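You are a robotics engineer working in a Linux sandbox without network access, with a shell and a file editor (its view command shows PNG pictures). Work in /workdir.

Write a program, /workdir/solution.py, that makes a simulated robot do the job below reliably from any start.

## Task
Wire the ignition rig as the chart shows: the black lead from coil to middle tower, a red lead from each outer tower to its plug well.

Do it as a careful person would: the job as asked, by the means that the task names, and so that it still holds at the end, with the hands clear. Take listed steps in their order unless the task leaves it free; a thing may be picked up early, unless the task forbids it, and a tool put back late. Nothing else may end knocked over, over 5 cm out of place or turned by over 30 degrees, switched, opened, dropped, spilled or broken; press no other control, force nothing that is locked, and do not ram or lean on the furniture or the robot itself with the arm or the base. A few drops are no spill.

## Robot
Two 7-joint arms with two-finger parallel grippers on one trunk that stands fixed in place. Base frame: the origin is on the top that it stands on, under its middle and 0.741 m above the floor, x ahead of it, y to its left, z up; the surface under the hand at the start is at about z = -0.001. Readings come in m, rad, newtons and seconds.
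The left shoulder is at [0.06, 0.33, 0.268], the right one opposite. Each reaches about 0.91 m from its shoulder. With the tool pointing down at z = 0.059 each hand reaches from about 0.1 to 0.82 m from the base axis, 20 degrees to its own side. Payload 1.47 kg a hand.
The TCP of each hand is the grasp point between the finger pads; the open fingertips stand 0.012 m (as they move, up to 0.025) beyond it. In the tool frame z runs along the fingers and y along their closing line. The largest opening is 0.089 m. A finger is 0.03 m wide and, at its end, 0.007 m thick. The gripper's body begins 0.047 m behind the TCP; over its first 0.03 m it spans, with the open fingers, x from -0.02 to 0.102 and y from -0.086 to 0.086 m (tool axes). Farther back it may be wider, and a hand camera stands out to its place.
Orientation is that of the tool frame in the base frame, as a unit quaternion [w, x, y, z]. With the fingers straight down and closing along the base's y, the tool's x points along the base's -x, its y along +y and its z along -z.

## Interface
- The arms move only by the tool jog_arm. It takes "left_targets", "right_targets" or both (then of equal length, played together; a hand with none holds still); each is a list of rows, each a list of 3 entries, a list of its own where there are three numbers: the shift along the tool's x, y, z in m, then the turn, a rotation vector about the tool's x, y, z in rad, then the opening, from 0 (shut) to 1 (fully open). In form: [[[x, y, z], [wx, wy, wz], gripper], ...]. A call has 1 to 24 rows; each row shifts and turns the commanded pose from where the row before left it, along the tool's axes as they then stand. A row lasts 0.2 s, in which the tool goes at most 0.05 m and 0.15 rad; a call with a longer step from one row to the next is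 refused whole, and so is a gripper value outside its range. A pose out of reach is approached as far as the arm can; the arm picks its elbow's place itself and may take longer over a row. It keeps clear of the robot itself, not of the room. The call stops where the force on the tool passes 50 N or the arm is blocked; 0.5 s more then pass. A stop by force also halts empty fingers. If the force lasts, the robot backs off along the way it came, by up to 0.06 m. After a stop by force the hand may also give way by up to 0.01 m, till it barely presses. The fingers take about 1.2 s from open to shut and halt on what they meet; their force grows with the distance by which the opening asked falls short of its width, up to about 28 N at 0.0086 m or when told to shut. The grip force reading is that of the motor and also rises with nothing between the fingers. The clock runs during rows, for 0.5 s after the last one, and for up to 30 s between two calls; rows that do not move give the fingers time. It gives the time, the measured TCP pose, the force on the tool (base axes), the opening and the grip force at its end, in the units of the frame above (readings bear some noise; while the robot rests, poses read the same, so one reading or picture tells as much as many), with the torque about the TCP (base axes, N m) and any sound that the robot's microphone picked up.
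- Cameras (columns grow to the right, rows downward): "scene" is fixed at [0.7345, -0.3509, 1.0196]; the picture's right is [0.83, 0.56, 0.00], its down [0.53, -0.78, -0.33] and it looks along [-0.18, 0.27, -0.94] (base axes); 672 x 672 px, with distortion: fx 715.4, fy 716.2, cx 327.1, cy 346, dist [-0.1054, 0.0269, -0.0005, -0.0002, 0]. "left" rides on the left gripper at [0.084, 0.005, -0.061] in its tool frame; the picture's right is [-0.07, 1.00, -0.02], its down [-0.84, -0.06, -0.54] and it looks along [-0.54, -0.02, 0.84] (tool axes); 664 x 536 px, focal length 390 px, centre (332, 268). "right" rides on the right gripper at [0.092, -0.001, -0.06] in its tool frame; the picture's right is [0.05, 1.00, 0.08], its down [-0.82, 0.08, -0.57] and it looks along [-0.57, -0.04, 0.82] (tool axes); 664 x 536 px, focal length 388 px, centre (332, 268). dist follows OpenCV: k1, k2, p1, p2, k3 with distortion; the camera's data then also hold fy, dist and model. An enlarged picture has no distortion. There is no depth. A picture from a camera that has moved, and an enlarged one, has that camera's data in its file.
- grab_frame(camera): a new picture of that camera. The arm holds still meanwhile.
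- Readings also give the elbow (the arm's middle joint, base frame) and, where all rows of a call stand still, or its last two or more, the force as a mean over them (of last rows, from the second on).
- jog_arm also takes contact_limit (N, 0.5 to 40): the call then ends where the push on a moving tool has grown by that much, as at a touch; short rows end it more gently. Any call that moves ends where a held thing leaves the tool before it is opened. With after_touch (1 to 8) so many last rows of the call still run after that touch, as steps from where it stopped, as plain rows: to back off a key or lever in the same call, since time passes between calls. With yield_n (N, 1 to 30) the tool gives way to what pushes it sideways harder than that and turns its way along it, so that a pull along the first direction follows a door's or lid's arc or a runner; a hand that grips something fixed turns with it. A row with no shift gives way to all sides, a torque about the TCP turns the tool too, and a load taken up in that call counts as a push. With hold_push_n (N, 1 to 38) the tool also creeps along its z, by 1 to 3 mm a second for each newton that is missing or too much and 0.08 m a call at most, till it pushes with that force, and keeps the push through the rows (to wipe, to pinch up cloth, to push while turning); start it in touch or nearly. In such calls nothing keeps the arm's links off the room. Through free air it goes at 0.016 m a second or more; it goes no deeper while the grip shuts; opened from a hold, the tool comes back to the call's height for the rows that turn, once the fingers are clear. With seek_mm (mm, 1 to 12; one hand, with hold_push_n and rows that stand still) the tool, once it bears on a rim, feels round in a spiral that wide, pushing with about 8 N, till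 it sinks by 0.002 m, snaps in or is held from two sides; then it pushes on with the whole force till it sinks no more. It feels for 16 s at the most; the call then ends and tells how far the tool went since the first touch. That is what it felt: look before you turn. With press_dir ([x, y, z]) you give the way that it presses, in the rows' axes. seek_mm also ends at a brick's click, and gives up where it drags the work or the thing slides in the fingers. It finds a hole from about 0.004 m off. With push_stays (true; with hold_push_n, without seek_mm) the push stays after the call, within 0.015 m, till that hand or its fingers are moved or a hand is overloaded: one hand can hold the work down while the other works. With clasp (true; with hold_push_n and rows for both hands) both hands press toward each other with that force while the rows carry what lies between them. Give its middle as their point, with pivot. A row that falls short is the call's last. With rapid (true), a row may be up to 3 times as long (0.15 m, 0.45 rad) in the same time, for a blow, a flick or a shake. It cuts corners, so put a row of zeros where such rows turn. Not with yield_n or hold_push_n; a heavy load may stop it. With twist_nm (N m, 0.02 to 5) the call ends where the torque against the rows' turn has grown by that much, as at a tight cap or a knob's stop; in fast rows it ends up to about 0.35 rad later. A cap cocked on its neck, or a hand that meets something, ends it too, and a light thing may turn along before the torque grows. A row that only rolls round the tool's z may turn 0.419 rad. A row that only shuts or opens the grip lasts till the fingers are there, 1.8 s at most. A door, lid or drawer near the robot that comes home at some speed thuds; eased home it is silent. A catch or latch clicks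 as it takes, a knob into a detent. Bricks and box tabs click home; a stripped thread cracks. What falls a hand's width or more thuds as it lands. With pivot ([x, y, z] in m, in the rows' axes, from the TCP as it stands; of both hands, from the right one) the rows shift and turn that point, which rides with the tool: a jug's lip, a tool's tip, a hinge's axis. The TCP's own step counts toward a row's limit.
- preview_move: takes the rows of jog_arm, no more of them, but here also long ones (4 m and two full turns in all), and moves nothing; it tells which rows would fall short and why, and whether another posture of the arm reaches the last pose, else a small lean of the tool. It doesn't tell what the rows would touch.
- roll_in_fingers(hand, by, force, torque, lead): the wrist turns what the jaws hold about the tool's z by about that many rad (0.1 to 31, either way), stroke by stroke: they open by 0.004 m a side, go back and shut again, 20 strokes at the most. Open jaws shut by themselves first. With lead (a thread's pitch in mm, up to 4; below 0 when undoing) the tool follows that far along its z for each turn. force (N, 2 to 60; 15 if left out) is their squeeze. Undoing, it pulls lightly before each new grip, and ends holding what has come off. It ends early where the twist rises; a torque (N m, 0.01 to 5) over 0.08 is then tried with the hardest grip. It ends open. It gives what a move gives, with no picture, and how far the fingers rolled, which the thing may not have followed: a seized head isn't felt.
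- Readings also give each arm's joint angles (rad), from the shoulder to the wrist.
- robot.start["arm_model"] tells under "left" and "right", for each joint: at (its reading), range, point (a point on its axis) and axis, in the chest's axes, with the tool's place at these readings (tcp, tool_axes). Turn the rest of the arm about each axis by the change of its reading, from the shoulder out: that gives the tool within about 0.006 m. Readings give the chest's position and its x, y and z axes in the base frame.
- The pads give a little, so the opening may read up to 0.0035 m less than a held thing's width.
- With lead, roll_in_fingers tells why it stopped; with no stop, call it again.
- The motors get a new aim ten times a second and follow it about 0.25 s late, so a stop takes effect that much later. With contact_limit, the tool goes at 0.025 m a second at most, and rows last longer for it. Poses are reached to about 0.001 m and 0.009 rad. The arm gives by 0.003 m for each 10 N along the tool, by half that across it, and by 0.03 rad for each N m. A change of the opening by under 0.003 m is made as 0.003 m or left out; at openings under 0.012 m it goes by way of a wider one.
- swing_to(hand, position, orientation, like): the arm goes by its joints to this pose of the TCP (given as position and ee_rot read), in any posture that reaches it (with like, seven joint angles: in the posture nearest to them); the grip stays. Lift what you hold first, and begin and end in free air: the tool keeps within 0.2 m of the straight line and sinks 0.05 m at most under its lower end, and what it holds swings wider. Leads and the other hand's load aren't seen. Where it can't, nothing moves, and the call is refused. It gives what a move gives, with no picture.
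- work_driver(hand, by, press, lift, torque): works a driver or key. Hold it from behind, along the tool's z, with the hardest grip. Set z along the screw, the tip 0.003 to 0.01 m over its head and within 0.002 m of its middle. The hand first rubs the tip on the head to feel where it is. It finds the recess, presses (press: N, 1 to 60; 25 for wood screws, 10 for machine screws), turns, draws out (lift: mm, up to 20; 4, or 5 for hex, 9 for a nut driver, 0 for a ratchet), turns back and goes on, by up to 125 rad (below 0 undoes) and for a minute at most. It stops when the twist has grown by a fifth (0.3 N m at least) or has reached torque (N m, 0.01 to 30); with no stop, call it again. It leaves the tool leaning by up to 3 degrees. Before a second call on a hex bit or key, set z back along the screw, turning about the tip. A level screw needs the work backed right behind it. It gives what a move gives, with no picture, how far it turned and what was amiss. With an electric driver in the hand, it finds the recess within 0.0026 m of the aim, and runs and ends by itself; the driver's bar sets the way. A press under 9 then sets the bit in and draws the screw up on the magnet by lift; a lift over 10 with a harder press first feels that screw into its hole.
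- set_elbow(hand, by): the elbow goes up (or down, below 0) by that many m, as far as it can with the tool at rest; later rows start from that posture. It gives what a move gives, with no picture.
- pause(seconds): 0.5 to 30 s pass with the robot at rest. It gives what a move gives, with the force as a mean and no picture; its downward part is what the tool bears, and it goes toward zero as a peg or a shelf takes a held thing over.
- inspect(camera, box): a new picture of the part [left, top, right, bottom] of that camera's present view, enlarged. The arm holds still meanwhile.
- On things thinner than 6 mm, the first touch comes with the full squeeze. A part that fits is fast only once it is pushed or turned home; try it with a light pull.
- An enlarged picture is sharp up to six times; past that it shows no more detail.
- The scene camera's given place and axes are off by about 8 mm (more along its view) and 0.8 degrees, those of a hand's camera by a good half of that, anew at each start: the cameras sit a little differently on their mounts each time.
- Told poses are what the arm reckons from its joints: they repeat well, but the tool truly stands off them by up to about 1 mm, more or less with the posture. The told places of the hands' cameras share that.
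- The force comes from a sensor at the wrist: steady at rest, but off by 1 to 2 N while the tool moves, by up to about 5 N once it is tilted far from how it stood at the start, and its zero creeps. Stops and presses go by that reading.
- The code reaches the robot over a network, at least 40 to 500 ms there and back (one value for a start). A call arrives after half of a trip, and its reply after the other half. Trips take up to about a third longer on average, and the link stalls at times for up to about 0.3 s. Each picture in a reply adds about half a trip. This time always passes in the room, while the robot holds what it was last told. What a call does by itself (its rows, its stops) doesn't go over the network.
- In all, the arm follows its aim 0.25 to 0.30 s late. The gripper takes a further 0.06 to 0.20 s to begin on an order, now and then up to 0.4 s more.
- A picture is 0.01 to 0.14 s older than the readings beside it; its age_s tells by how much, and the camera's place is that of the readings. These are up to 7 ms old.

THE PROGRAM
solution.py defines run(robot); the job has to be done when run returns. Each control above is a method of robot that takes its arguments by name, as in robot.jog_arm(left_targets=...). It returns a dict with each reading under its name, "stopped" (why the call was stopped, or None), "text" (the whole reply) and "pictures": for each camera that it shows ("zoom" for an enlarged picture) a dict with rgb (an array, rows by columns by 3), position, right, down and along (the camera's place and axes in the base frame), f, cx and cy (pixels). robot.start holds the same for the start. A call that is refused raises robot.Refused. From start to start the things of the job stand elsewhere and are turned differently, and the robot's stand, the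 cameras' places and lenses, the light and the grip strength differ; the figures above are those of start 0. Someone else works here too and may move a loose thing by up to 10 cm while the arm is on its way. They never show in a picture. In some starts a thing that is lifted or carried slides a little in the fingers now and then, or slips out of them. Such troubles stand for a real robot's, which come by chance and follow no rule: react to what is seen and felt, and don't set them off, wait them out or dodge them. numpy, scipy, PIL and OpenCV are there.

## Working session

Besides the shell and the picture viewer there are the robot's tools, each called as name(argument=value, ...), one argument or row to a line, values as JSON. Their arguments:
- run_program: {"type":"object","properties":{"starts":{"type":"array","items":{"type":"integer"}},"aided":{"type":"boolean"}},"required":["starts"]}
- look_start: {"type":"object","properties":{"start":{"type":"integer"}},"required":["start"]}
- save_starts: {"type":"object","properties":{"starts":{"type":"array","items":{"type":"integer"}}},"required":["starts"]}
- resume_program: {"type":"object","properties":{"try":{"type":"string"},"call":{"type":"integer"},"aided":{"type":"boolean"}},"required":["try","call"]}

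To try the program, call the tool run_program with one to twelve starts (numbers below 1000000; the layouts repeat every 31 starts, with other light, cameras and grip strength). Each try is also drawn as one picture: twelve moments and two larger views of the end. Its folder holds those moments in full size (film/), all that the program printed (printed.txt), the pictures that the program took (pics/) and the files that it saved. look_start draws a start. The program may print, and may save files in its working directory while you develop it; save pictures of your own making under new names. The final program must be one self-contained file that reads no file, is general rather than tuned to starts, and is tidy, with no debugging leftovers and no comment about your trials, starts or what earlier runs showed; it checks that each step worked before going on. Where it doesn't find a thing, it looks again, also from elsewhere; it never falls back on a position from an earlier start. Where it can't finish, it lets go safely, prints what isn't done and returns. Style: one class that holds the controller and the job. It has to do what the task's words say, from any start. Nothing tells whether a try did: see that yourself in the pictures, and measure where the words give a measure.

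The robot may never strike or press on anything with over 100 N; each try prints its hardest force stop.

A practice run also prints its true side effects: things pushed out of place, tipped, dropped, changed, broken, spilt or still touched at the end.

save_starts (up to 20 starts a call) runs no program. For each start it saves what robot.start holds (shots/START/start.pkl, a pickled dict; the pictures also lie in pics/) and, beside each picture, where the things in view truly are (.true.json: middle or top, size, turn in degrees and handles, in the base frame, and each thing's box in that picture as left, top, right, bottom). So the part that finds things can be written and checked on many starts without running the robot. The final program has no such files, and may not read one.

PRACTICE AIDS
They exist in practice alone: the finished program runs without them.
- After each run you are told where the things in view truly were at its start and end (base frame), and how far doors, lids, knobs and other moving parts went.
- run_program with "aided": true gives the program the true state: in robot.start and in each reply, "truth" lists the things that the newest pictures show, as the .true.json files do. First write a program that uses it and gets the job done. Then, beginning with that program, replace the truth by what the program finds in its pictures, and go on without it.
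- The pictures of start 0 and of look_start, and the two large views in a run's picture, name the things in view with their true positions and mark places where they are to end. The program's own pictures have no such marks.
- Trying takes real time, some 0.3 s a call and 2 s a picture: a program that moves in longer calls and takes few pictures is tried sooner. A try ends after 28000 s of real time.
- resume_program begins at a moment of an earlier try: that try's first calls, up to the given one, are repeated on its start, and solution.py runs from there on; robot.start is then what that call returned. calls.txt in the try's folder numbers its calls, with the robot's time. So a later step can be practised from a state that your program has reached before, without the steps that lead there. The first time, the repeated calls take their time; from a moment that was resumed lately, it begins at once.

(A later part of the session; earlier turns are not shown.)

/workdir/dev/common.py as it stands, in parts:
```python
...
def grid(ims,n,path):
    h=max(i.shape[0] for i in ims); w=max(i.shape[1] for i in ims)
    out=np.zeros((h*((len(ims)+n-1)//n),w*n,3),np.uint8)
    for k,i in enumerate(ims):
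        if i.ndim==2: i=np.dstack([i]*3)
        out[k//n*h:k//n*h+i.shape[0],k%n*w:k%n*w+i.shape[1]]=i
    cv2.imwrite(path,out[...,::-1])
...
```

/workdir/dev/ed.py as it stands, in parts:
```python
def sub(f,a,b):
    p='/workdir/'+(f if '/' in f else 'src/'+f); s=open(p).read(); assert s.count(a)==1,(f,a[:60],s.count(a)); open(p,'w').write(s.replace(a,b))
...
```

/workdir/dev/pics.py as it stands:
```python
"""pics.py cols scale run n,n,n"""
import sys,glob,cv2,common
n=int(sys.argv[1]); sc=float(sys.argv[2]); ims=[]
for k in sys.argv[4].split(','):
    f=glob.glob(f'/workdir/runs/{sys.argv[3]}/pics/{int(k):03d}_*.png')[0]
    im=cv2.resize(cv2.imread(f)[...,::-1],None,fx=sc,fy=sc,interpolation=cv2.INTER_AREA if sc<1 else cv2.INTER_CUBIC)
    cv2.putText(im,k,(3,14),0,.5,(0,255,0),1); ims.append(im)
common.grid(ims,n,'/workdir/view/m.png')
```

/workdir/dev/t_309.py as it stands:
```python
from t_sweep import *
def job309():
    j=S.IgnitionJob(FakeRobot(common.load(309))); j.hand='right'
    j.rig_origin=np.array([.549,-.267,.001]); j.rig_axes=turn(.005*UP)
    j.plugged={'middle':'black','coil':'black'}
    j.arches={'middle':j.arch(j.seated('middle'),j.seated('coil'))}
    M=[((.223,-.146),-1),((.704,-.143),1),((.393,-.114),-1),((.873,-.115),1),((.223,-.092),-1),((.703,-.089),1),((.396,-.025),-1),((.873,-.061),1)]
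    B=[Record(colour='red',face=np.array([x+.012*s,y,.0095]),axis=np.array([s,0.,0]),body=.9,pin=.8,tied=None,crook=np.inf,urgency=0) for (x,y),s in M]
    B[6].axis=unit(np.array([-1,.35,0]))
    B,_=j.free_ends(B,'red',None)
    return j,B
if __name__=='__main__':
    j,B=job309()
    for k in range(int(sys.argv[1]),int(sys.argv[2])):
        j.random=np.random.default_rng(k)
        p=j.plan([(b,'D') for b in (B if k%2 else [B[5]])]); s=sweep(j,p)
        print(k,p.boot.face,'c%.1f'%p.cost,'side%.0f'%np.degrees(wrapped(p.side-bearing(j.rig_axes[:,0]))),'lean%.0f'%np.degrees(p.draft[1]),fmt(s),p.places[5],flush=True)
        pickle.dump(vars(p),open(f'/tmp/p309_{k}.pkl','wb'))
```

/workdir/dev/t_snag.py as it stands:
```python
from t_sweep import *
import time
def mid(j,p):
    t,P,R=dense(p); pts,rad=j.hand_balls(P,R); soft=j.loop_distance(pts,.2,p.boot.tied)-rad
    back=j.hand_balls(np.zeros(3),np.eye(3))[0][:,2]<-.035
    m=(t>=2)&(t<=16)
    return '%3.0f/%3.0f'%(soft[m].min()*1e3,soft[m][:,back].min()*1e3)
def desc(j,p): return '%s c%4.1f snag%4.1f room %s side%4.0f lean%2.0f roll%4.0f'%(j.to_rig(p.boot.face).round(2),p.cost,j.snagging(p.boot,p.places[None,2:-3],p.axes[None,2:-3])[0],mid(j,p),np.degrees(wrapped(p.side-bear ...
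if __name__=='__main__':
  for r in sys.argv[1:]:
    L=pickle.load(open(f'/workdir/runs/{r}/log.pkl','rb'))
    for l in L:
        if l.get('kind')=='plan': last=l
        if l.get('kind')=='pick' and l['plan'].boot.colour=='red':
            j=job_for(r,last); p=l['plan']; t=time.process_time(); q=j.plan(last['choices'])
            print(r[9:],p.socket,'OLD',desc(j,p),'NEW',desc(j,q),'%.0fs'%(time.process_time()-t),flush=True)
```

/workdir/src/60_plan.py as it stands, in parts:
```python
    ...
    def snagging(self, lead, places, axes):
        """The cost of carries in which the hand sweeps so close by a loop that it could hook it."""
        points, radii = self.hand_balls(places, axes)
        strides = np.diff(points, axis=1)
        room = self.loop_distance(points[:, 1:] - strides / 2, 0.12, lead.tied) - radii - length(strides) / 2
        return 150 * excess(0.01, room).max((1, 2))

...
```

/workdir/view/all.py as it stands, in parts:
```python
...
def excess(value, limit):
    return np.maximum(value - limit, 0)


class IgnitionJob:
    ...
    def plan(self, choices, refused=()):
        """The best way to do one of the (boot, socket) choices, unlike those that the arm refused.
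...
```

View /workdir/view/m.png

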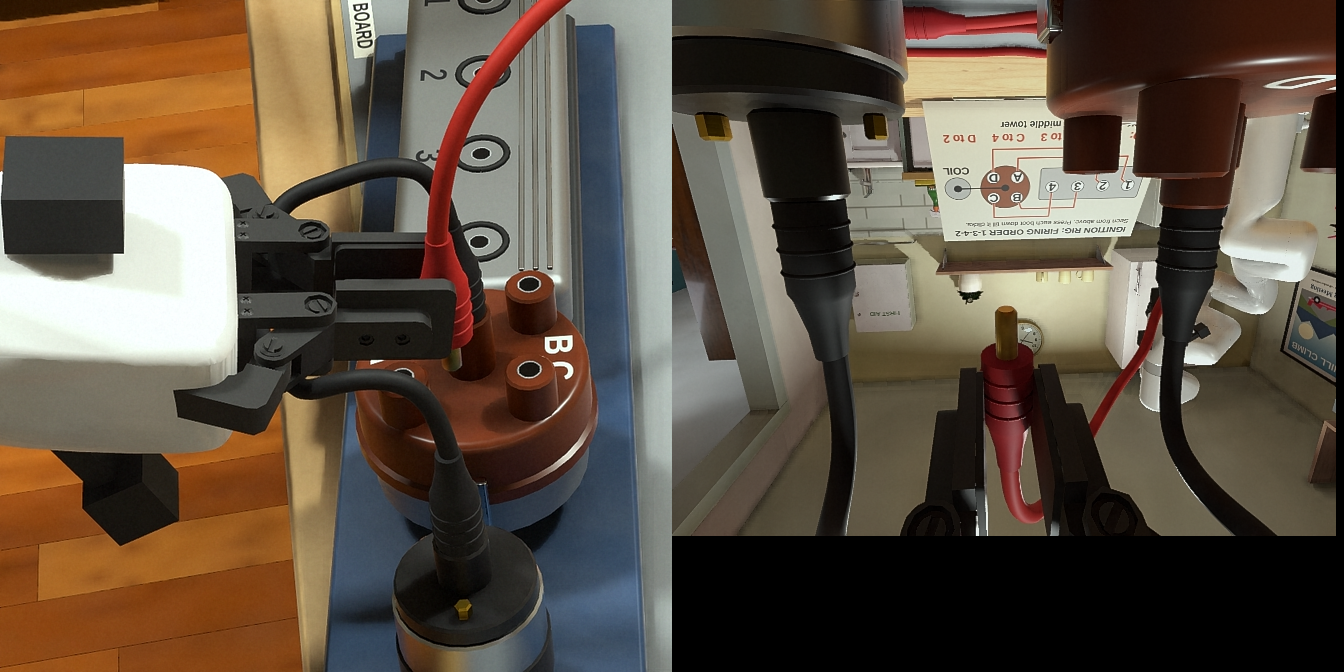

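```bash
cd /workdir/dev; python - <<'E'
from ed import *
sub('60_plan.py','        return 150 * excess(0.01, room).max((1, 2))','        return 2 * excess(1, room / 0.01).max((1, 2)) ** 2')
E
cat > eps.py <<'E'
"""episodes of clean runs: g = survey pictures, P = preview, i = inspects"""
import sys,glob,itertools,os
for d in sorted(glob.glob(f'/workdir/runs/{sys.argv[1]}*')):
    C=[l.split() for l in open(d+'/calls.txt')]
    pics=sorted(int(os.path.basename(f).split('_')[0]) for f in glob.glob(d+'/pics/*.png') if not os.path.basename(f).startswith('000'))
    seq=[{'grab_frame':'g','inspect':'i','preview_move':'P'}[c[3]] for c in C if c[3] in('grab_frame','inspect','preview_move')]
    out=[];k=0
    for key,g in itertools.groupby(seq):
        n=len(list(g))
        if key=='P': out.append('P'*n)
        else:
            out.append((' ' if key=='g' else '')+key+str(n)+(str(pics[k:k+n]).replace(' ','') if len(sys.argv)>2 else '')); k+=n
    print(d[-8:],''.join(out))
E
python eps.py 029; for s in 300 302 305 306; do python eps.py 029_start$s 1; done
```

```text
start300  g11Pi2 g4Pi2 g4Pi1 g8Pi3 g4Pi2 g4Pi2 g4Pi2 g4Pi2 g4Pi2 g4Pi2 g4Pi2 g4Pi2 g4
start301  g11Pi2 g4Pi2 g4Pi2 g4Pi2 g4Pi2 g4Pi2 g4Pi2 g4Pi2 g4Pi2 g4Pi2 g4
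start302  g11Pi3 g4Pi4 g8Pi2 g4Pi1 g8Pi2 g4Pi3 g4Pi2 g4Pi3 g4Pi2 g4Pi2 g4Pi2 g4
start304  g11Pi2 g4Pi2 g4Pi2 g4Pi2 g4Pi2 g4Pi2 g4Pi2 g4Pi2 g4Pi2 g4Pi2 g4
start305  g20Pi2 g4Pi2 g4Pi2 g4Pi1 g8Pi3 g4Pi2 g4Pi2 g4Pi2 g4Pi2 g4Pi2 g4Pi2 g8
start306  g11Pi2 g4Pi2 g4Pi2 g4Pi2 g4Pi2 g4Pi2 g4Pi2 g4Pi3 g4Pi2 g4Pi2 g4Pi2 g4
start307  g11Pi3 g4Pi2 g4Pi2 g4Pi2 g4Pi2 g4Pi2 g4Pi2 g4Pi2 g4Pi2 g4Pi2 g4
start308  g11Pi2 g4Pi2 g4Pi2 g4Pi2 g4Pi3 g4Pi2 g4Pi2 g4Pi3 g4Pi2 g4Pi2 g4
start309  g11Pi3 g4Pi2 g4Pi4 g4Pi12 g4Pi5 g8Pi2 g4Pi3 g8Pi3 g4Pi3 g8Pi1 g8Pi3 g4Pi5 g4
start310  g11Pi2 g4Pi2 g8Pi2 g4Pi2 g4Pi5 g4Pi3 g4Pi2 g4Pi2 g4Pi2 g4Pi2 g4
start311  g11Pi2 g4Pi2 g4PPi2 g4Pi2 g4Pi2 g4Pi2 g4Pi2 g4Pi2 g4Pi2 g4Pi1 g4Pi2 g4
start312  g11Pi2 g4Pi2 g4Pi3 g4Pi2 g4Pi2 g4Pi2 g4Pi2 g4Pi2 g4Pi3 g8Pi2 g4
start300  g11[9,12,17,20,24,28,32,36,39,43,47]Pi2[52,66] g4[81,84,88,91]Pi2[96,103] g4[119,122,126,129]Pi1[134] g8[145,149,152,155,160,164,168,171]Pi3[176,188,194] g4[212,215,219,222]Pi2[227,233] g4[247,251,254,257]Pi2[262,269] g4[284,287,290,294]Pi2[298,309] g4[317,320,323,326]Pi2[331,341] g4[355,358,361,364]Pi2[369,376] g4[391,394,397,400]Pi2[404,411] g4[425,428,431,435]Pi2[439,447] g4[460,463,466,469]Pi2[473,480] g4[493,496,499,503]
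start302  g11[8,12,16,20,23,27,31,35,38,42,45]Pi3[50,64,70] g4[86,90,93,97]Pi4[102,110,115,121] g8[137,140,144,147,151,154,158,161]Pi2[166,175] g4[188,192,195,198]Pi1[203] g8[214,217,220,223,227,230,234,237]Pi2[242,248] g4[263,266,270,273]Pi3[277,289,295] g4[311,315,318,321]Pi2[325,332] g4[348,351,354,357]Pi3[361,369,374] g4[389,392,395,398]Pi2[403,409] g4[424,428,431,434]Pi2[438,447] g4[460,463,466,469]Pi2[474,480] g4[495,499,502,505]
start305  g20[8,12,16,20,25,28,32,36,40,66,70,79,82,86,89,93,96,100,103,107]Pi2[112,125] g4[140,143,147,150]Pi2[155,162] g4[177,180,184,187]Pi2[192,201] g4[216,219,222,225]Pi1[230] g8[241,244,247,250,254,258,261,264]Pi3[270,276,282] g4[296,300,303,306]Pi2[310,318] g4[332,335,338,341]Pi2[346,352] g4[367,370,373,376]Pi2[380,391] g4[405,408,411,414]Pi2[418,425] g4[438,441,444,447]Pi2[452,460] g4[473,477,480,483]Pi2[487,493] g8[507,510,513,516,519,522,543,546]
start306  g11[8,12,16,19,23,26,30,33,37,40,44]Pi2[49,63] g4[80,83,87,90]Pi2[95,102] g4[120,123,126,130]Pi2[135,144] g4[160,163,167,170]Pi2[175,182] g4[196,199,202,205]Pi2[210,218] g4[232,235,238,241]Pi2[246,252] g4[269,272,276,279]Pi2[283,292] g4[306,309,312,315]Pi3[320,330,336] g4[343,346,349,352]Pi2[357,367] g4[381,384,387,390]Pi2[395,403] g4[418,421,424,427]Pi2[432,439] g4[451,454,458,461]
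```

```bash
cd /workdir/dev; python - <<'E'
import common,glob,cv2
ims=[]
for s,ns in [(300,[134,145,298,309]),(302,[195,203,214,242]),(305,[222,230,241,270]),(306,[182,252,292,367])]:
  for n in ns:
    f=glob.glob(f'/workdir/runs/029_start{s}/pics/{n:03d}_*.png')[0]
    im=cv2.resize(cv2.imread(f)[...,::-1],None,fx=.6,fy=.6,interpolation=cv2.INTER_AREA); cv2.putText(im,f'{s}:{n}',(3,14),0,.5,(0,255,0),1); ims.append(im)
common.grid(ims,4,'/workdir/view/m.png')
E
```

```text
(no output)
```

View /workdir/view/m.png

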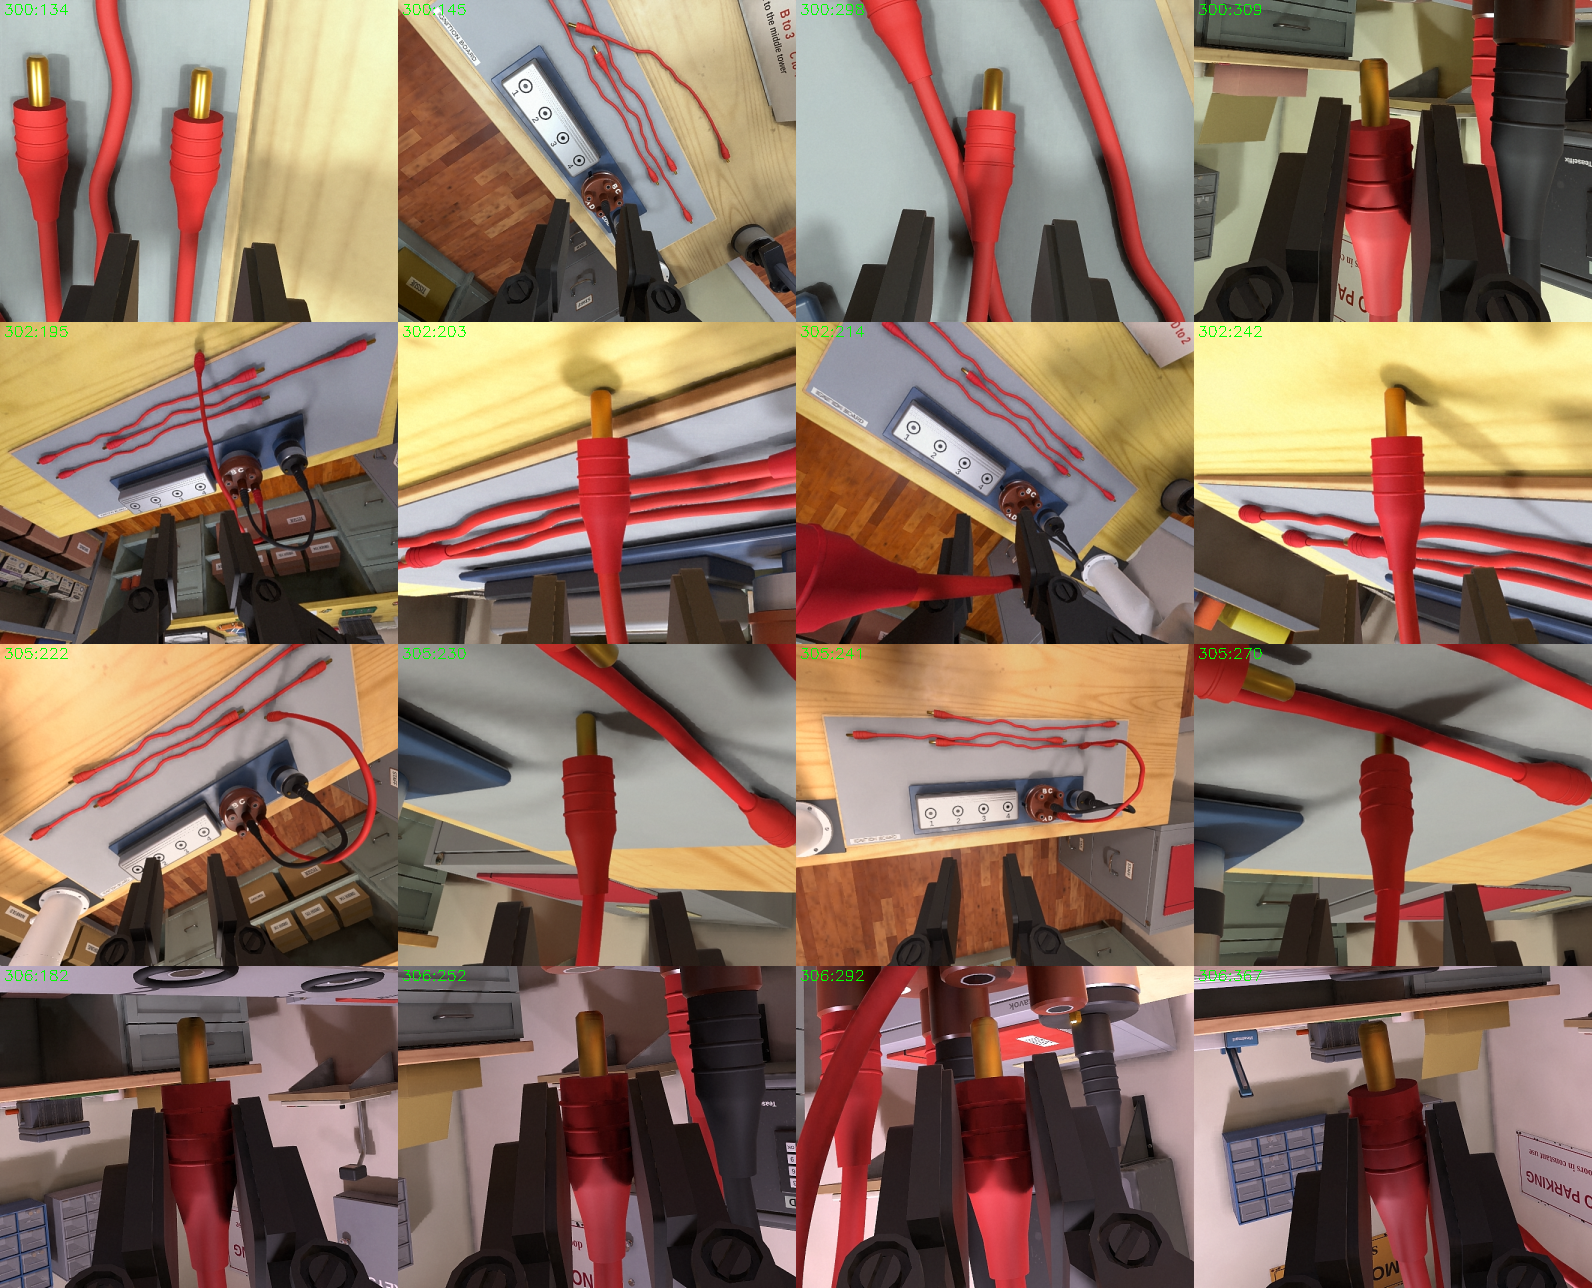

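```bash
cd /workdir; sed -n 160,195p runs/029_start302/calls.txt | awk '{printf "%s:%s %s | ", $1,$2,$4} END {print ""}'; cd dev; python pics.py 3 0.7 029_start302 214,217,220,223,227,230; cat > peek.py <<'E'
import numpy as np
def run(robot):
    s=robot.start
    h='left' if s['left_grip_width']<.08 else 'right'
    print(h,s[h+'_position'],s[h+'_ee_rot'],s[h+'_contact_force'],s[h+'_grip_width'],s.get('stopped'), s.get('heard'))
    r=robot.grab_frame(camera='scene'); p=r['pictures']['scene']
    d=np.array(s[h+'_position'])-p['position']; u=p['cx']+p['f']*(d@p['right'])/(d@p['along']); v=p['cy']+p['f']*(d@p['down'])/(d@p['along'])
    H,W=p['rgb'].shape[:2]; r=min(.25*p['f']/(d@p['along']),H/2-1); u=np.clip(u,r,W-r); v=np.clip(v,r,H-r)
    robot.inspect(camera='scene',box=[int(u-r),int(v-r),int(u+r),int(v+r)])
    robot.grab_frame(camera=h)
E
cp peek.py ../solution.py
```

```text
160:274.3 jog_arm | 161:274.4 grab_frame | 162:276.1 swing_to | 163:277.1 jog_arm | 164:277.3 grab_frame | 165:279.7 swing_to | 166:280.8 jog_arm | 167:280.9 grab_frame | 168:292.8 swing_to | 169:295.0 jog_arm | 170:295.2 preview_move | 171:295.3 inspect | 172:297.2 jog_arm | 173:299.7 jog_arm | 174:301.1 jog_arm | 175:303.8 jog_arm | 176:308.5 jog_arm | 177:310.0 jog_arm | 178:312.2 jog_arm | 179:314.7 swing_to | 180:315.8 jog_arm | 181:315.9 grab_frame | 182:317.6 swing_to | 183:318.7 jog_arm | 184:318.8 grab_frame | 185:320.1 swing_to | 186:321.2 jog_arm | 187:321.5 grab_frame | 188:323.7 swing_to | 189:324.7 jog_arm | 190:324.9 grab_frame | 191:332.3 swing_to | 192:333.4 jog_arm | 193:333.5 grab_frame | 194:337.8 swing_to | 195:338.9 jog_arm | 
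```

View /workdir/view/m.png

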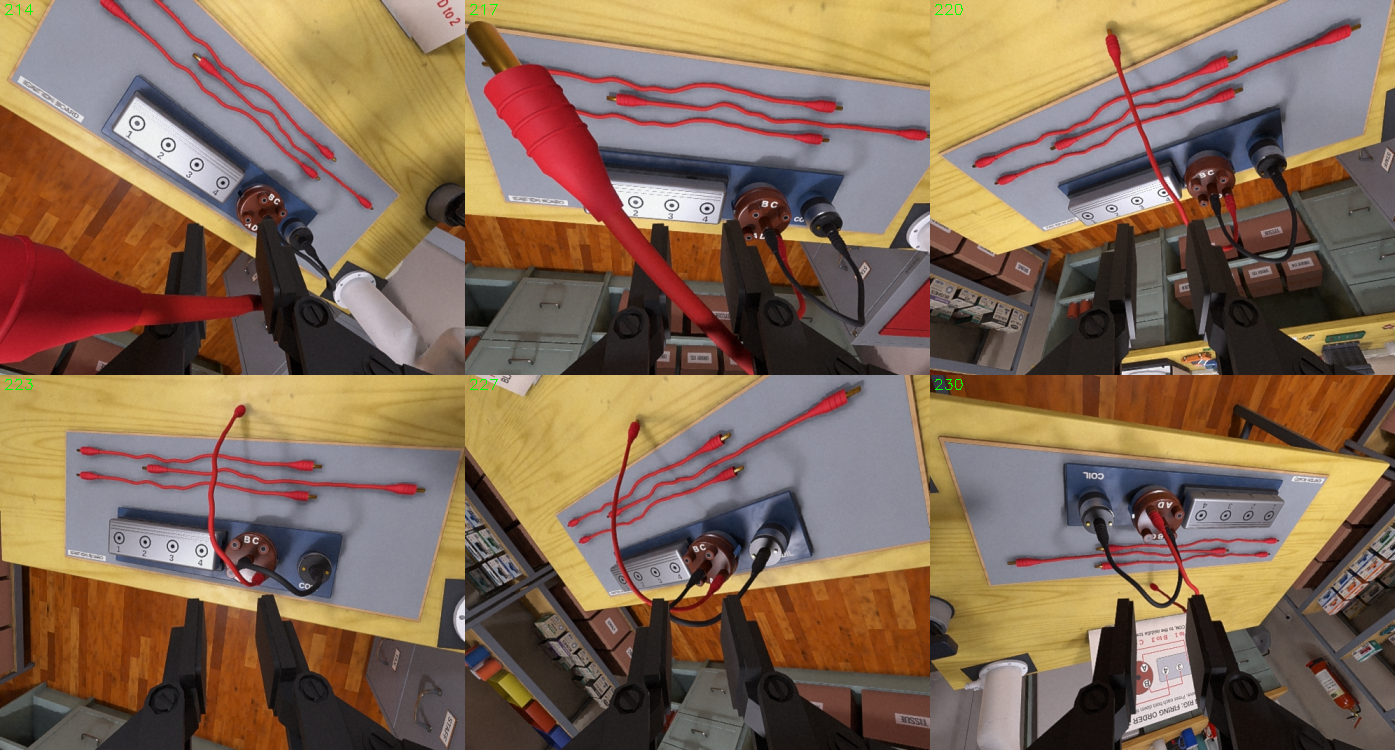

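resume_program(
  try="029_start302",
  call=176,
)

```text
start 302: the program ran to its end; ended at 309 s after 3 calls; force stops 0; side effects: ig red4 lead is still touched; picture: runs/034_start302/film.png
truly, at the start (base frame, m): coil lead middle [0.551, 0.127, 0.012]; black lead boot middle [0.709, 0.107, 0.016], turned -94.0 degrees; black lead boot middle [0.392, 0.145, 0.016], turned 80.0 degrees; red plug lead middle [0.632, 0.089, 0.011]; red lead boot middle [0.87, 0.061, 0.016], turned 77.0 degrees; red lead boot middle [0.393, 0.118, 0.016], turned 72.0 degrees; red plug lead middle [0.46, 0.083, 0.011]; red lead boot middle [0.698, 0.054, 0.016], turned 64.0 degrees; red lead boot middle [0.221, 0.111, 0.016], turned -80.0 degrees; red plug lead middle [0.625, 0.036, 0.011]; red lead boot middle [0.864, 0.007, 0.016], turned 77.0 degrees; red lead boot middle [0.387, 0.064, 0.016], turned 72.0 degrees; red plug lead middle [0.453, 0.029, 0.011]; red lead boot middle [0.692, 0.001, 0.016], turned 64.0 degrees; red lead boot middle [0.215, 0.057, 0.016], turned -80.0 degrees; ignition chart middle [0.518, -0.333, 0.131], turned 173.0 degrees
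truly, at the end (base frame, m): coil lead middle [0.422, 0.237, 0.217]; black lead boot middle [0.368, 0.245, 0.125], turned -78.0 degrees; black lead boot middle [0.478, 0.231, 0.131], turned -54.0 degrees; red plug lead middle [0.632, 0.089, 0.011]; red lead boot middle [0.87, 0.061, 0.016], turned 63.0 degrees; red lead boot middle [0.393, 0.118, 0.016], turned 68.0 degrees; red plug lead middle [0.46, 0.083, 0.011]; red lead boot middle [0.698, 0.054, 0.016], turned 43.0 degrees; red lead boot middle [0.221, 0.111, 0.016], turned 19.0 degrees; red plug lead middle [0.625, 0.036, 0.011]; red lead boot middle [0.864, 0.007, 0.016], turned 35.0 degrees; red lead boot middle [0.387, 0.064, 0.016], turned 70.0 degrees; red plug lead middle [0.59, 0.205, 0.185]; red lead boot middle [0.457, 0.258, 0.122], turned -91.0 degrees; red lead boot middle [0.692, 0.119, 0.037], turned 45.0 degrees; ignition rig middle [0.562, 0.222, 0.063], turned 173.0 degrees
left [0.6875, 0.1929, 0.1283] [0.399, -0.516, 0.7, 0.292] [0.0, 0.6, -1.1] 0.0 None None
```

resume_program(
  try="029_start302",
  call=178,
)

```text
start 302: the program ran to its end; ended at 313 s after 3 calls; force stops 0; side effects: ig red4 lead is still touched; picture: runs/035_start302/film.png
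truly, at the start (base frame, m): coil lead middle [0.551, 0.127, 0.012]; black lead boot middle [0.709, 0.107, 0.016], turned -94.0 degrees; black lead boot middle [0.392, 0.145, 0.016], turned 80.0 degrees; red plug lead middle [0.632, 0.089, 0.011]; red lead boot middle [0.87, 0.061, 0.016], turned 77.0 degrees; red lead boot middle [0.393, 0.118, 0.016], turned 72.0 degrees; red plug lead middle [0.46, 0.083, 0.011]; red lead boot middle [0.698, 0.054, 0.016], turned 64.0 degrees; red lead boot middle [0.221, 0.111, 0.016], turned -80.0 degrees; red plug lead middle [0.625, 0.036, 0.011]; red lead boot middle [0.864, 0.007, 0.016], turned 77.0 degrees; red lead boot middle [0.387, 0.064, 0.016], turned 72.0 degrees; red plug lead middle [0.453, 0.029, 0.011]; red lead boot middle [0.692, 0.001, 0.016], turned 64.0 degrees; red lead boot middle [0.215, 0.057, 0.016], turned -80.0 degrees; ignition chart middle [0.518, -0.333, 0.131], turned 173.0 degrees
truly, at the end (base frame, m): coil lead middle [0.422, 0.237, 0.217]; black lead boot middle [0.368, 0.245, 0.125], turned -78.0 degrees; black lead boot middle [0.478, 0.231, 0.131], turned -54.0 degrees; red plug lead middle [0.632, 0.089, 0.011]; red lead boot middle [0.87, 0.061, 0.016], turned 75.0 degrees; red lead boot middle [0.393, 0.118, 0.016], turned -85.0 degrees; red plug lead middle [0.46, 0.083, 0.011]; red lead boot middle [0.698, 0.054, 0.016], turned 0.0 degrees; red lead boot middle [0.221, 0.111, 0.016], turned -75.0 degrees; red plug lead middle [0.625, 0.036, 0.011]; red lead boot middle [0.864, 0.007, 0.016], turned 34.0 degrees; red lead boot middle [0.387, 0.064, 0.016], turned 72.0 degrees; red plug lead middle [0.58, 0.158, 0.203]; red lead boot middle [0.457, 0.258, 0.122], turned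 -91.0 degrees; red lead boot middle [0.712, 0.045, 0.085], turned 19.0 degrees; ignition rig middle [0.562, 0.222, 0.063], turned 173.0 degrees
left [0.6616, 0.1093, 0.1889] [0.398, -0.517, 0.7, 0.292] [-0.1, 0.5, -0.9] 0.0248 None None
```

```bash
cd /workdir; cat src/*.py > solution.py; cd dev; cat > last.py <<'E'
import common,glob,cv2,sys,os
n,k=int(sys.argv[1]),int(sys.argv[2]); cols=int(sys.argv[3]) if len(sys.argv)>3 else k; sc=float(sys.argv[4]) if len(sys.argv)>4 else 1
fs=[f for d in sorted(glob.glob('/workdir/runs/*'))[-n:] for f in sorted(glob.glob(d+'/pics/*.png'),key=lambda f:int(os.path.basename(f).split('_')[0]))[-k:]]; print([f[14:] for f in fs])
common.grid([cv2.resize(cv2.imread(f)[...,::-1],None,fx=sc,fy=sc,interpolation=cv2.INTER_AREA) for f in fs],cols,'/workdir/view/m.png')
E
python last.py 2 2
```

```text
['034_start302/pics/212_zoom.png', '034_start302/pics/213_left.png', '035_start302/pics/214_zoom.png', '035_start302/pics/215_left.png']
```

View /workdir/view/m.png

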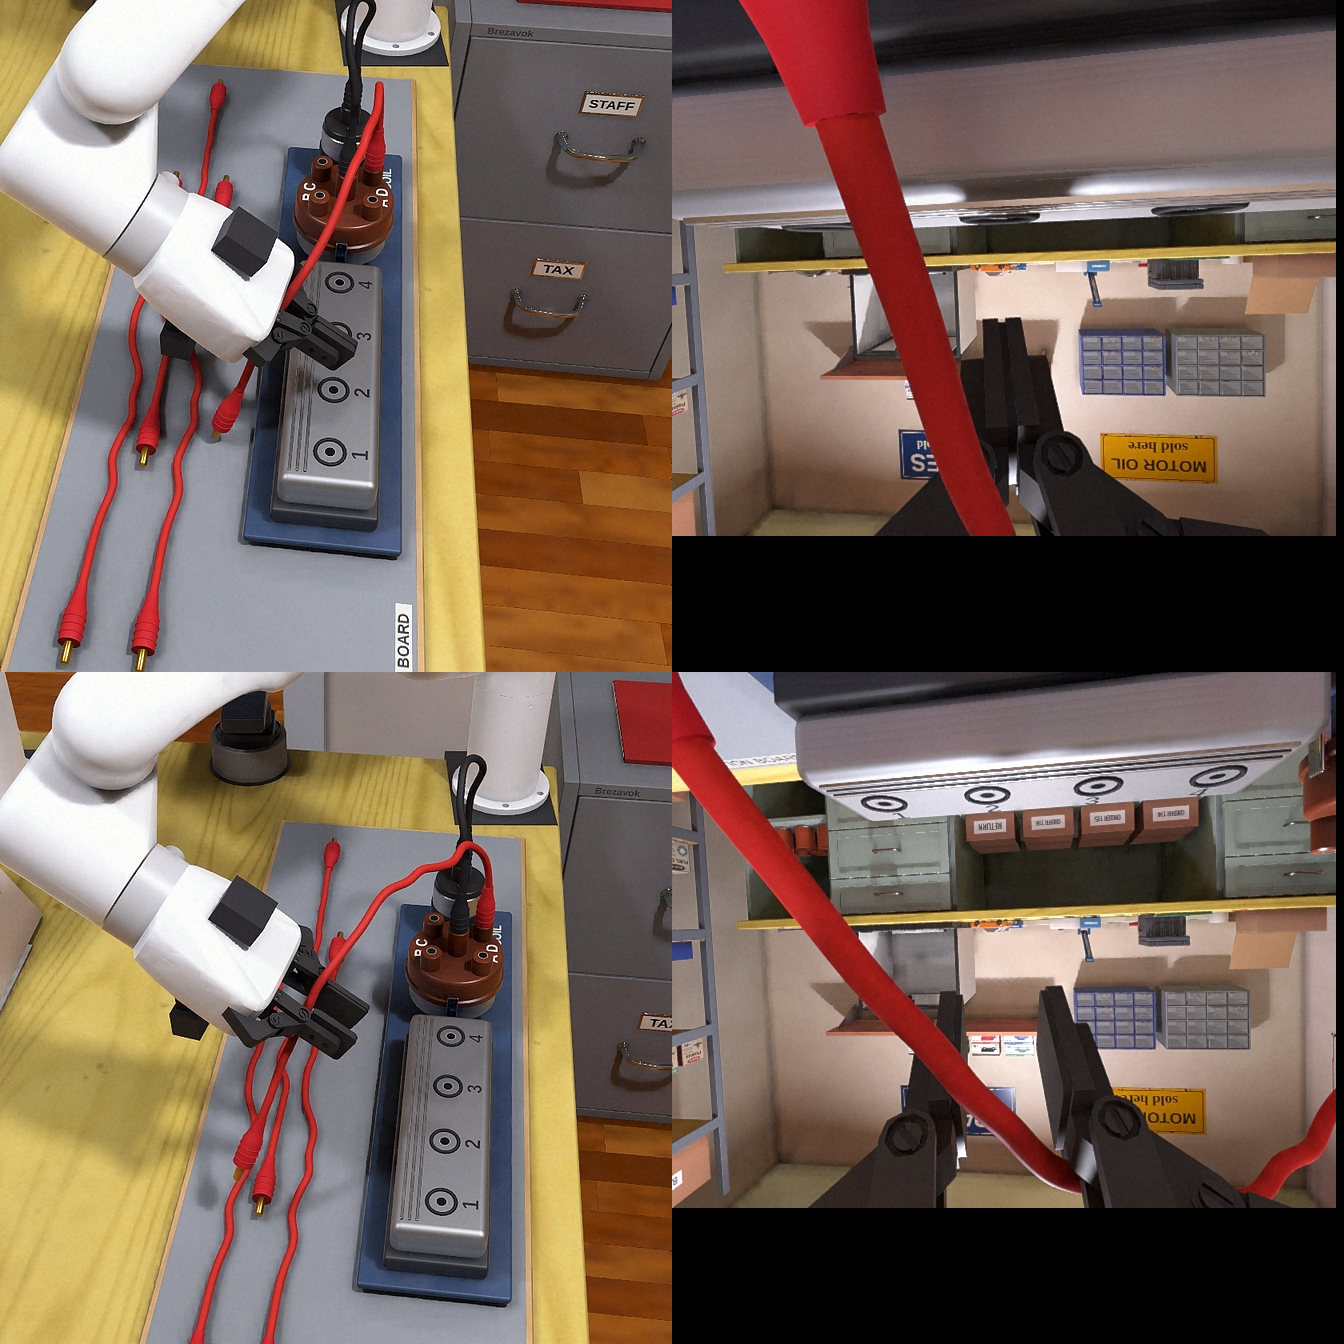

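```bash
cd /workdir/dev; cat > peek2.py <<'E'
import numpy as np
def run(robot):
    s=robot.start
    h='left'
    def shot():
        r=robot.grab_frame(camera=h); p=robot.grab_frame(camera='scene')['pictures']['scene']
        d=np.array([.62,.14,.15])-p['position']; u=p['cx']+p['f']*(d@p['right'])/(d@p['along']); v=p['cy']+p['f']*(d@p['down'])/(d@p['along'])
        H,W=p['rgb'].shape[:2]; r=min(.25*p['f']/(d@p['along']),H/2-1); u=np.clip(u,r,W-r); v=np.clip(v,r,H-r)
        robot.inspect(camera='scene',box=[int(u-r),int(v-r),int(u+r),int(v+r)])
    robot.jog_arm(left_targets=[[[0,0,0],[0,0,0],1.0]]); shot()
    robot.jog_arm(left_targets=[[[0,0,-.02],[0,0,0],1.0]]*2); shot()
E
cp peek2.py ../solution.py
```

```text
(no output)
```

resume_program(
  try="029_start302",
  call=178,
)

```text
start 302: the program ran to its end; ended at 317 s after 8 calls; force stops 0; side effects: ig red4 lead is still touched; picture: runs/036_start302/film.png
truly, at the start (base frame, m): coil lead middle [0.551, 0.127, 0.012]; black lead boot middle [0.709, 0.107, 0.016], turned -94.0 degrees; black lead boot middle [0.392, 0.145, 0.016], turned 80.0 degrees; red plug lead middle [0.632, 0.089, 0.011]; red lead boot middle [0.87, 0.061, 0.016], turned 77.0 degrees; red lead boot middle [0.393, 0.118, 0.016], turned 72.0 degrees; red plug lead middle [0.46, 0.083, 0.011]; red lead boot middle [0.698, 0.054, 0.016], turned 64.0 degrees; red lead boot middle [0.221, 0.111, 0.016], turned -80.0 degrees; red plug lead middle [0.625, 0.036, 0.011]; red lead boot middle [0.864, 0.007, 0.016], turned 77.0 degrees; red lead boot middle [0.387, 0.064, 0.016], turned 72.0 degrees; red plug lead middle [0.453, 0.029, 0.011]; red lead boot middle [0.692, 0.001, 0.016], turned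 64.0 degrees; red lead boot middle [0.215, 0.057, 0.016], turned -80.0 degrees; ignition chart middle [0.518, -0.333, 0.131], turned 173.0 degrees
truly, at the end (base frame, m): coil lead middle [0.422, 0.236, 0.217]; black lead boot middle [0.368, 0.245, 0.125], turned -78.0 degrees; black lead boot middle [0.478, 0.231, 0.131], turned -54.0 degrees; red plug lead middle [0.632, 0.089, 0.011]; red lead boot middle [0.87, 0.061, 0.016], turned 76.0 degrees; red lead boot middle [0.393, 0.118, 0.016], turned -81.0 degrees; red plug lead middle [0.46, 0.083, 0.011]; red lead boot middle [0.698, 0.054, 0.016], turned 69.0 degrees; red lead boot middle [0.221, 0.111, 0.016], turned 65.0 degrees; red plug lead middle [0.625, 0.036, 0.011]; red lead boot middle [0.864, 0.007, 0.016], turned 19.0 degrees; red lead boot middle [0.387, 0.064, 0.016], turned 69.0 degrees; red plug lead middle [0.559, 0.129, 0.216]; red lead boot middle [0.457, 0.258, 0.122], turned -91.0 degrees; red lead boot middle [0.682, -0.022, 0.127], turned -2.0 degrees; ignition rig middle [0.562, 0.222, 0.063], turned 173.0 degrees
```

```bash
cd /workdir; cat src/*.py > solution.py; cd dev; python last.py 1 6 3 0.7
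```

```text
['036_start302/pics/214_left.png', '036_start302/pics/215_scene.png', '036_start302/pics/216_zoom.png', '036_start302/pics/218_left.png', '036_start302/pics/219_scene.png', '036_start302/pics/220_zoom.png']
```

View /workdir/view/m.png

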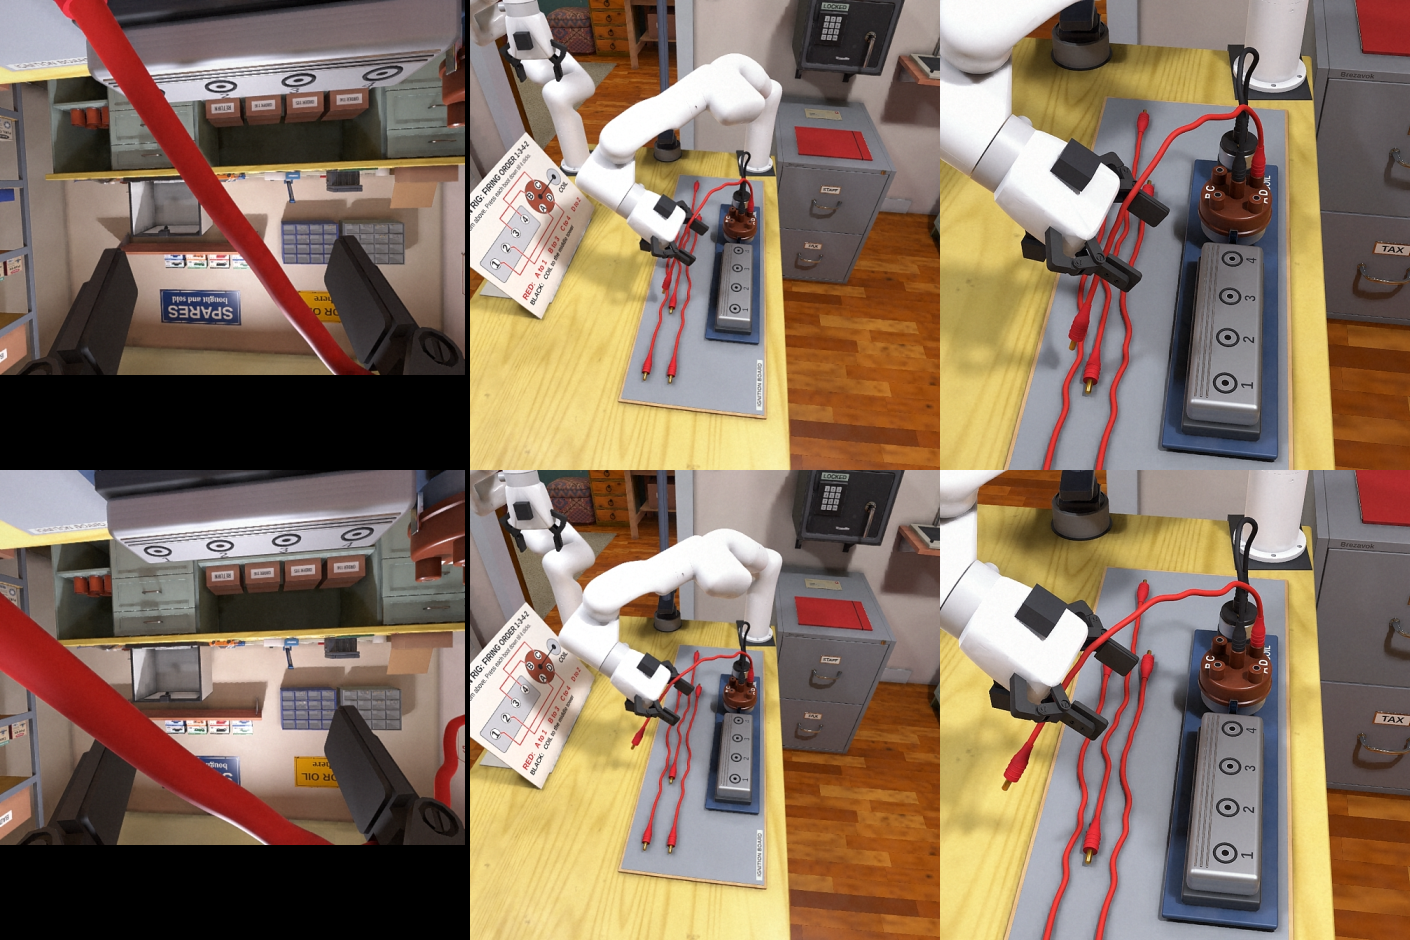

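```bash
cd /workdir/dev; export OMP_NUM_THREADS=1; cat > t_309b.py <<'E'
from t_309 import *
from t_snag import desc
j,B=job309()
for k in range(int(sys.argv[1]),int(sys.argv[2])):
    j.random=np.random.default_rng(k)
    print(k,desc(j,j.plan([(B[[5,1,3,7][k%4]],'D')])),flush=True)
E
(python t_309b.py 0 8; python t_snag.py 028_start208 028_start228 | cut -c1-6,10-200) > /tmp/a.txt & (python t_309b.py 8 16; python t_snag.py 028_start237 028_start222| cut -c1-6,10-200) >/tmp/b.txt; wait; cat /tmp/a.txt /tmp/b.txt | sed 's/\[[^]]*\]//g'
```

```text
0  c 7.2 snag 0.1 room  25/ 37 side -98 lean60 roll   0
1  c 8.4 snag 0.0 room  23/ 29 side -90 lean60 roll   0
2  c 7.3 snag 0.1 room  24/ 24 side-118 lean51 roll  -1
3  c 7.9 snag 0.0 room  27/ 38 side -85 lean55 roll  -0
4  c 7.2 snag 0.0 room  23/ 23 side-112 lean59 roll   0
5  c 8.7 snag 0.0 room  31/ 31 side -69 lean60 roll   2
6  c 8.5 snag 0.3 room  21/ 31 side-105 lean45 roll   0
7  c 7.1 snag 0.1 room  22/ 28 side -84 lean51 roll   0
208 D   c 4.4 snag 0.0 room  38/ 67 side -62 lean 7 roll   4 NEW  c 4.2 snag 0.0 room  41/ 81 side -75 lean 7 roll   1 4s
208 2   c 1.3 snag 0.0 room 145/145 side  85 lean28 roll -42 NEW  c 1.3 snag 0.0 room 145/145 side  85 lean28 roll -42 4s
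208 1   c 9.2 snag 0.0 room  48/ 65 side  81 lean57 roll   1 NEW  c 9.6 snag 0.0 room  45/ 54 side  81 lean58 roll  -1 5s
208 A   c 8.0 snag 0.8 room   6/ 15 side 131 lean16 roll  49 NEW  c 9.1 snag 0.6 room   5/ 12 side 132 lean16 roll  11 6s
208 B   c 3.8 snag 0.0 room  31/ 31 side  52 lean59 roll   0 NEW  c 3.9 snag 0.0 room  40/ 51 side  57 lean60 roll   2 5s
208 3   c 2.2 snag 0.0 room  23/ 67 side 100 lean36 roll -72 NEW  c 2.3 snag 0.0 room  24/ 67 side  99 lean37 roll -74 6s
208 C   c 3.5 snag 0.0 room  35/ 82 side  64 lean10 roll   0 NEW  c 4.1 snag 0.0 room  20/ 70 side  56 lean 9 roll   1 5s
208 4   c 1.9 snag 0.0 room  13/ 61 side 105 lean33 roll  42 NEW  c 1.9 snag 0.0 room  12/ 62 side 104 lean33 roll  37 8s
208 4   c 1.8 snag 0.0 room  12/ 63 side 104 lean30 roll  46 NEW  c 1.9 snag 0.0 room  11/ 61 side 104 lean31 roll  46 7s
228 D   c 5.3 snag 0.0 room  32/ 92 side-129 lean 6 roll  -1 NEW  c 6.3 snag 0.0 room  22/ 68 side-133 lean36 roll   0 4s
228 2   c 2.9 snag 0.0 room 113/145 side 135 lean28 roll  47 NEW  c 2.9 snag 0.0 room 113/145 side 132 lean28 roll  48 4s
228 1   c 6.6 snag 0.0 room  73/ 85 side 114 lean60 roll   0 NEW  c 7.0 snag 0.0 room  68/ 85 side 109 lean60 roll   0 4s
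228 1   c 6.5 snag 0.0 room  69/ 90 side 115 lean60 roll   0 NEW  c 6.6 snag 0.0 room  73/107 side 117 lean60 roll   0 4s
228 A   c 8.7 snag 1.3 room   4/  5 side 134 lean39 roll  56 NEW  c 9.4 snag 0.4 room   6/  7 side 132 lean41 roll  55 6s
228 B   c 2.5 snag 0.0 room  29/ 29 side  63 lean60 roll   5 NEW  c 2.5 snag 0.0 room  29/ 29 side  63 lean60 roll   5 6s
228 3   c 1.5 snag 0.0 room  22/ 66 side 103 lean28 roll -51 NEW  c 1.6 snag 0.0 room  21/ 65 side 104 lean28 roll -55 6s
228 C   c 7.9 snag 0.0 room  18/ 18 side  88 lean46 roll   2 NEW  c 6.2 snag 0.0 room  44/ 56 side  88 lean53 roll   3 6s
228 4   c 1.7 snag 0.0 room  13/ 64 side 104 lean27 roll -46 NEW  c 1.8 snag 0.0 room  11/ 63 side 105 lean28 roll -49 7s
8  c 7.1 snag 0.1 room  22/ 38 side -98 lean 7 roll  -0
9  c 8.7 snag 0.0 room  27/ 28 side-100 lean60 roll   0
10  c 8.2 snag 0.0 room  30/ 56 side -99 lean53 roll   0
11  c 7.3 snag 0.0 room  26/ 30 side -80 lean60 roll  -2
12  c 7.0 snag 0.0 room  30/ 30 side -73 lean60 roll   0
13  c 9.0 snag 0.0 room  24/ 38 side-100 lean11 roll  -1
14  c 7.7 snag 0.0 room  34/ 35 side -80 lean55 roll  -3
15  c 6.1 snag 0.0 room  23/ 23 side-105 lean60 roll   0
237 D   c 3.8 snag 0.0 room  37/ 69 side-120 lean53 roll   0 NEW  c 3.8 snag 0.0 room  31/ 63 side-116 lean47 roll   0 4s
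237 2   c 2.1 snag 0.0 room 120/120 side  81 lean28 roll  17 NEW  c 2.1 snag 0.0 room 100/109 side  80 lean26 roll  13 4s
237 1   c10.6 snag 0.0 room  38/ 48 side  67 lean55 roll   0 NEW  c10.6 snag 0.0 room  41/ 64 side  68 lean26 roll   0 4s
237 A   c 9.2 snag 1.7 room   3/  3 side 135 lean37 roll  56 NEW  c 9.8 snag 0.4 room   6/ 10 side 130 lean39 roll  48 6s
237 B   c 3.1 snag 0.0 room  40/ 70 side  59 lean 8 roll   0 NEW  c 2.8 snag 0.0 room  38/ 74 side  61 lean12 roll   0 4s
237 3   c 3.6 snag 0.0 room  30/ 42 side  94 lean26 roll  -6 NEW  c 3.3 snag 0.0 room  30/ 57 side  93 lean26 roll  -4 6s
237 3   c 4.6 snag 0.0 room  33/ 40 side  90 lean26 roll  -6 NEW  c 4.4 snag 0.0 room  20/ 43 side  91 lean26 roll  -7 7s
237 C   c 3.6 snag 0.0 room  44/ 85 side  65 lean10 roll   0 NEW  c 3.6 snag 0.0 room  38/ 68 side  55 lean 9 roll   0 5s
237 4   c 1.7 snag 0.5 room   6/ 57 side 102 lean28 roll  20 NEW  c 1.6 snag 0.0 room  13/ 65 side 104 lean27 roll  20 8s
222 D   c 4.5 snag 0.0 room  36/ 82 side-131 lean45 roll   0 NEW  c 4.4 snag 0.0 room  32/ 32 side -87 lean60 roll   2 4s
222 2   c 3.4 snag 0.0 room 103/143 side 120 lean34 roll  13 NEW  c 3.4 snag 0.0 room 123/145 side 121 lean34 roll  12 4s
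222 2   c 1.0 snag 0.0 room 145/145 side 105 lean27 roll -66 NEW  c 1.0 snag 0.0 room 145/145 side 105 lean27 roll -66 4s
222 1   c 6.5 snag 0.0 room  71/117 side 115 lean26 roll   0 NEW  c 6.6 snag 0.0 room  57/ 82 side  98 lean60 roll   0 4s
222 A   c 9.0 snag 1.0 room   4/  4 side 135 lean36 roll  69 NEW  c 9.5 snag 0.4 room   6/  8 side 132 lean39 roll  50 6s
222 B   c 3.4 snag 0.0 room  45/ 50 side 137 lean 6 roll   0 NEW  c 3.4 snag 0.0 room  31/ 31 side 142 lean50 roll  -1 5s
222 3   c 6.1 snag 0.0 room  23/ 67 side 104 lean26 roll -22 NEW  c 6.0 snag 0.0 room  19/ 56 side 114 lean25 roll -23 6s
222 C   c 7.4 snag 0.0 room  30/ 45 side  84 lean48 roll   0 NEW  c 6.8 snag 0.0 room  37/ 37 side  71 lean59 roll  -0 5s
222 4   c 1.7 snag 0.0 room  13/ 64 side 104 lean28 roll -32 NEW  c 1.7 snag 0.0 room  12/ 64 side 104 lean28 roll -33 6s
```

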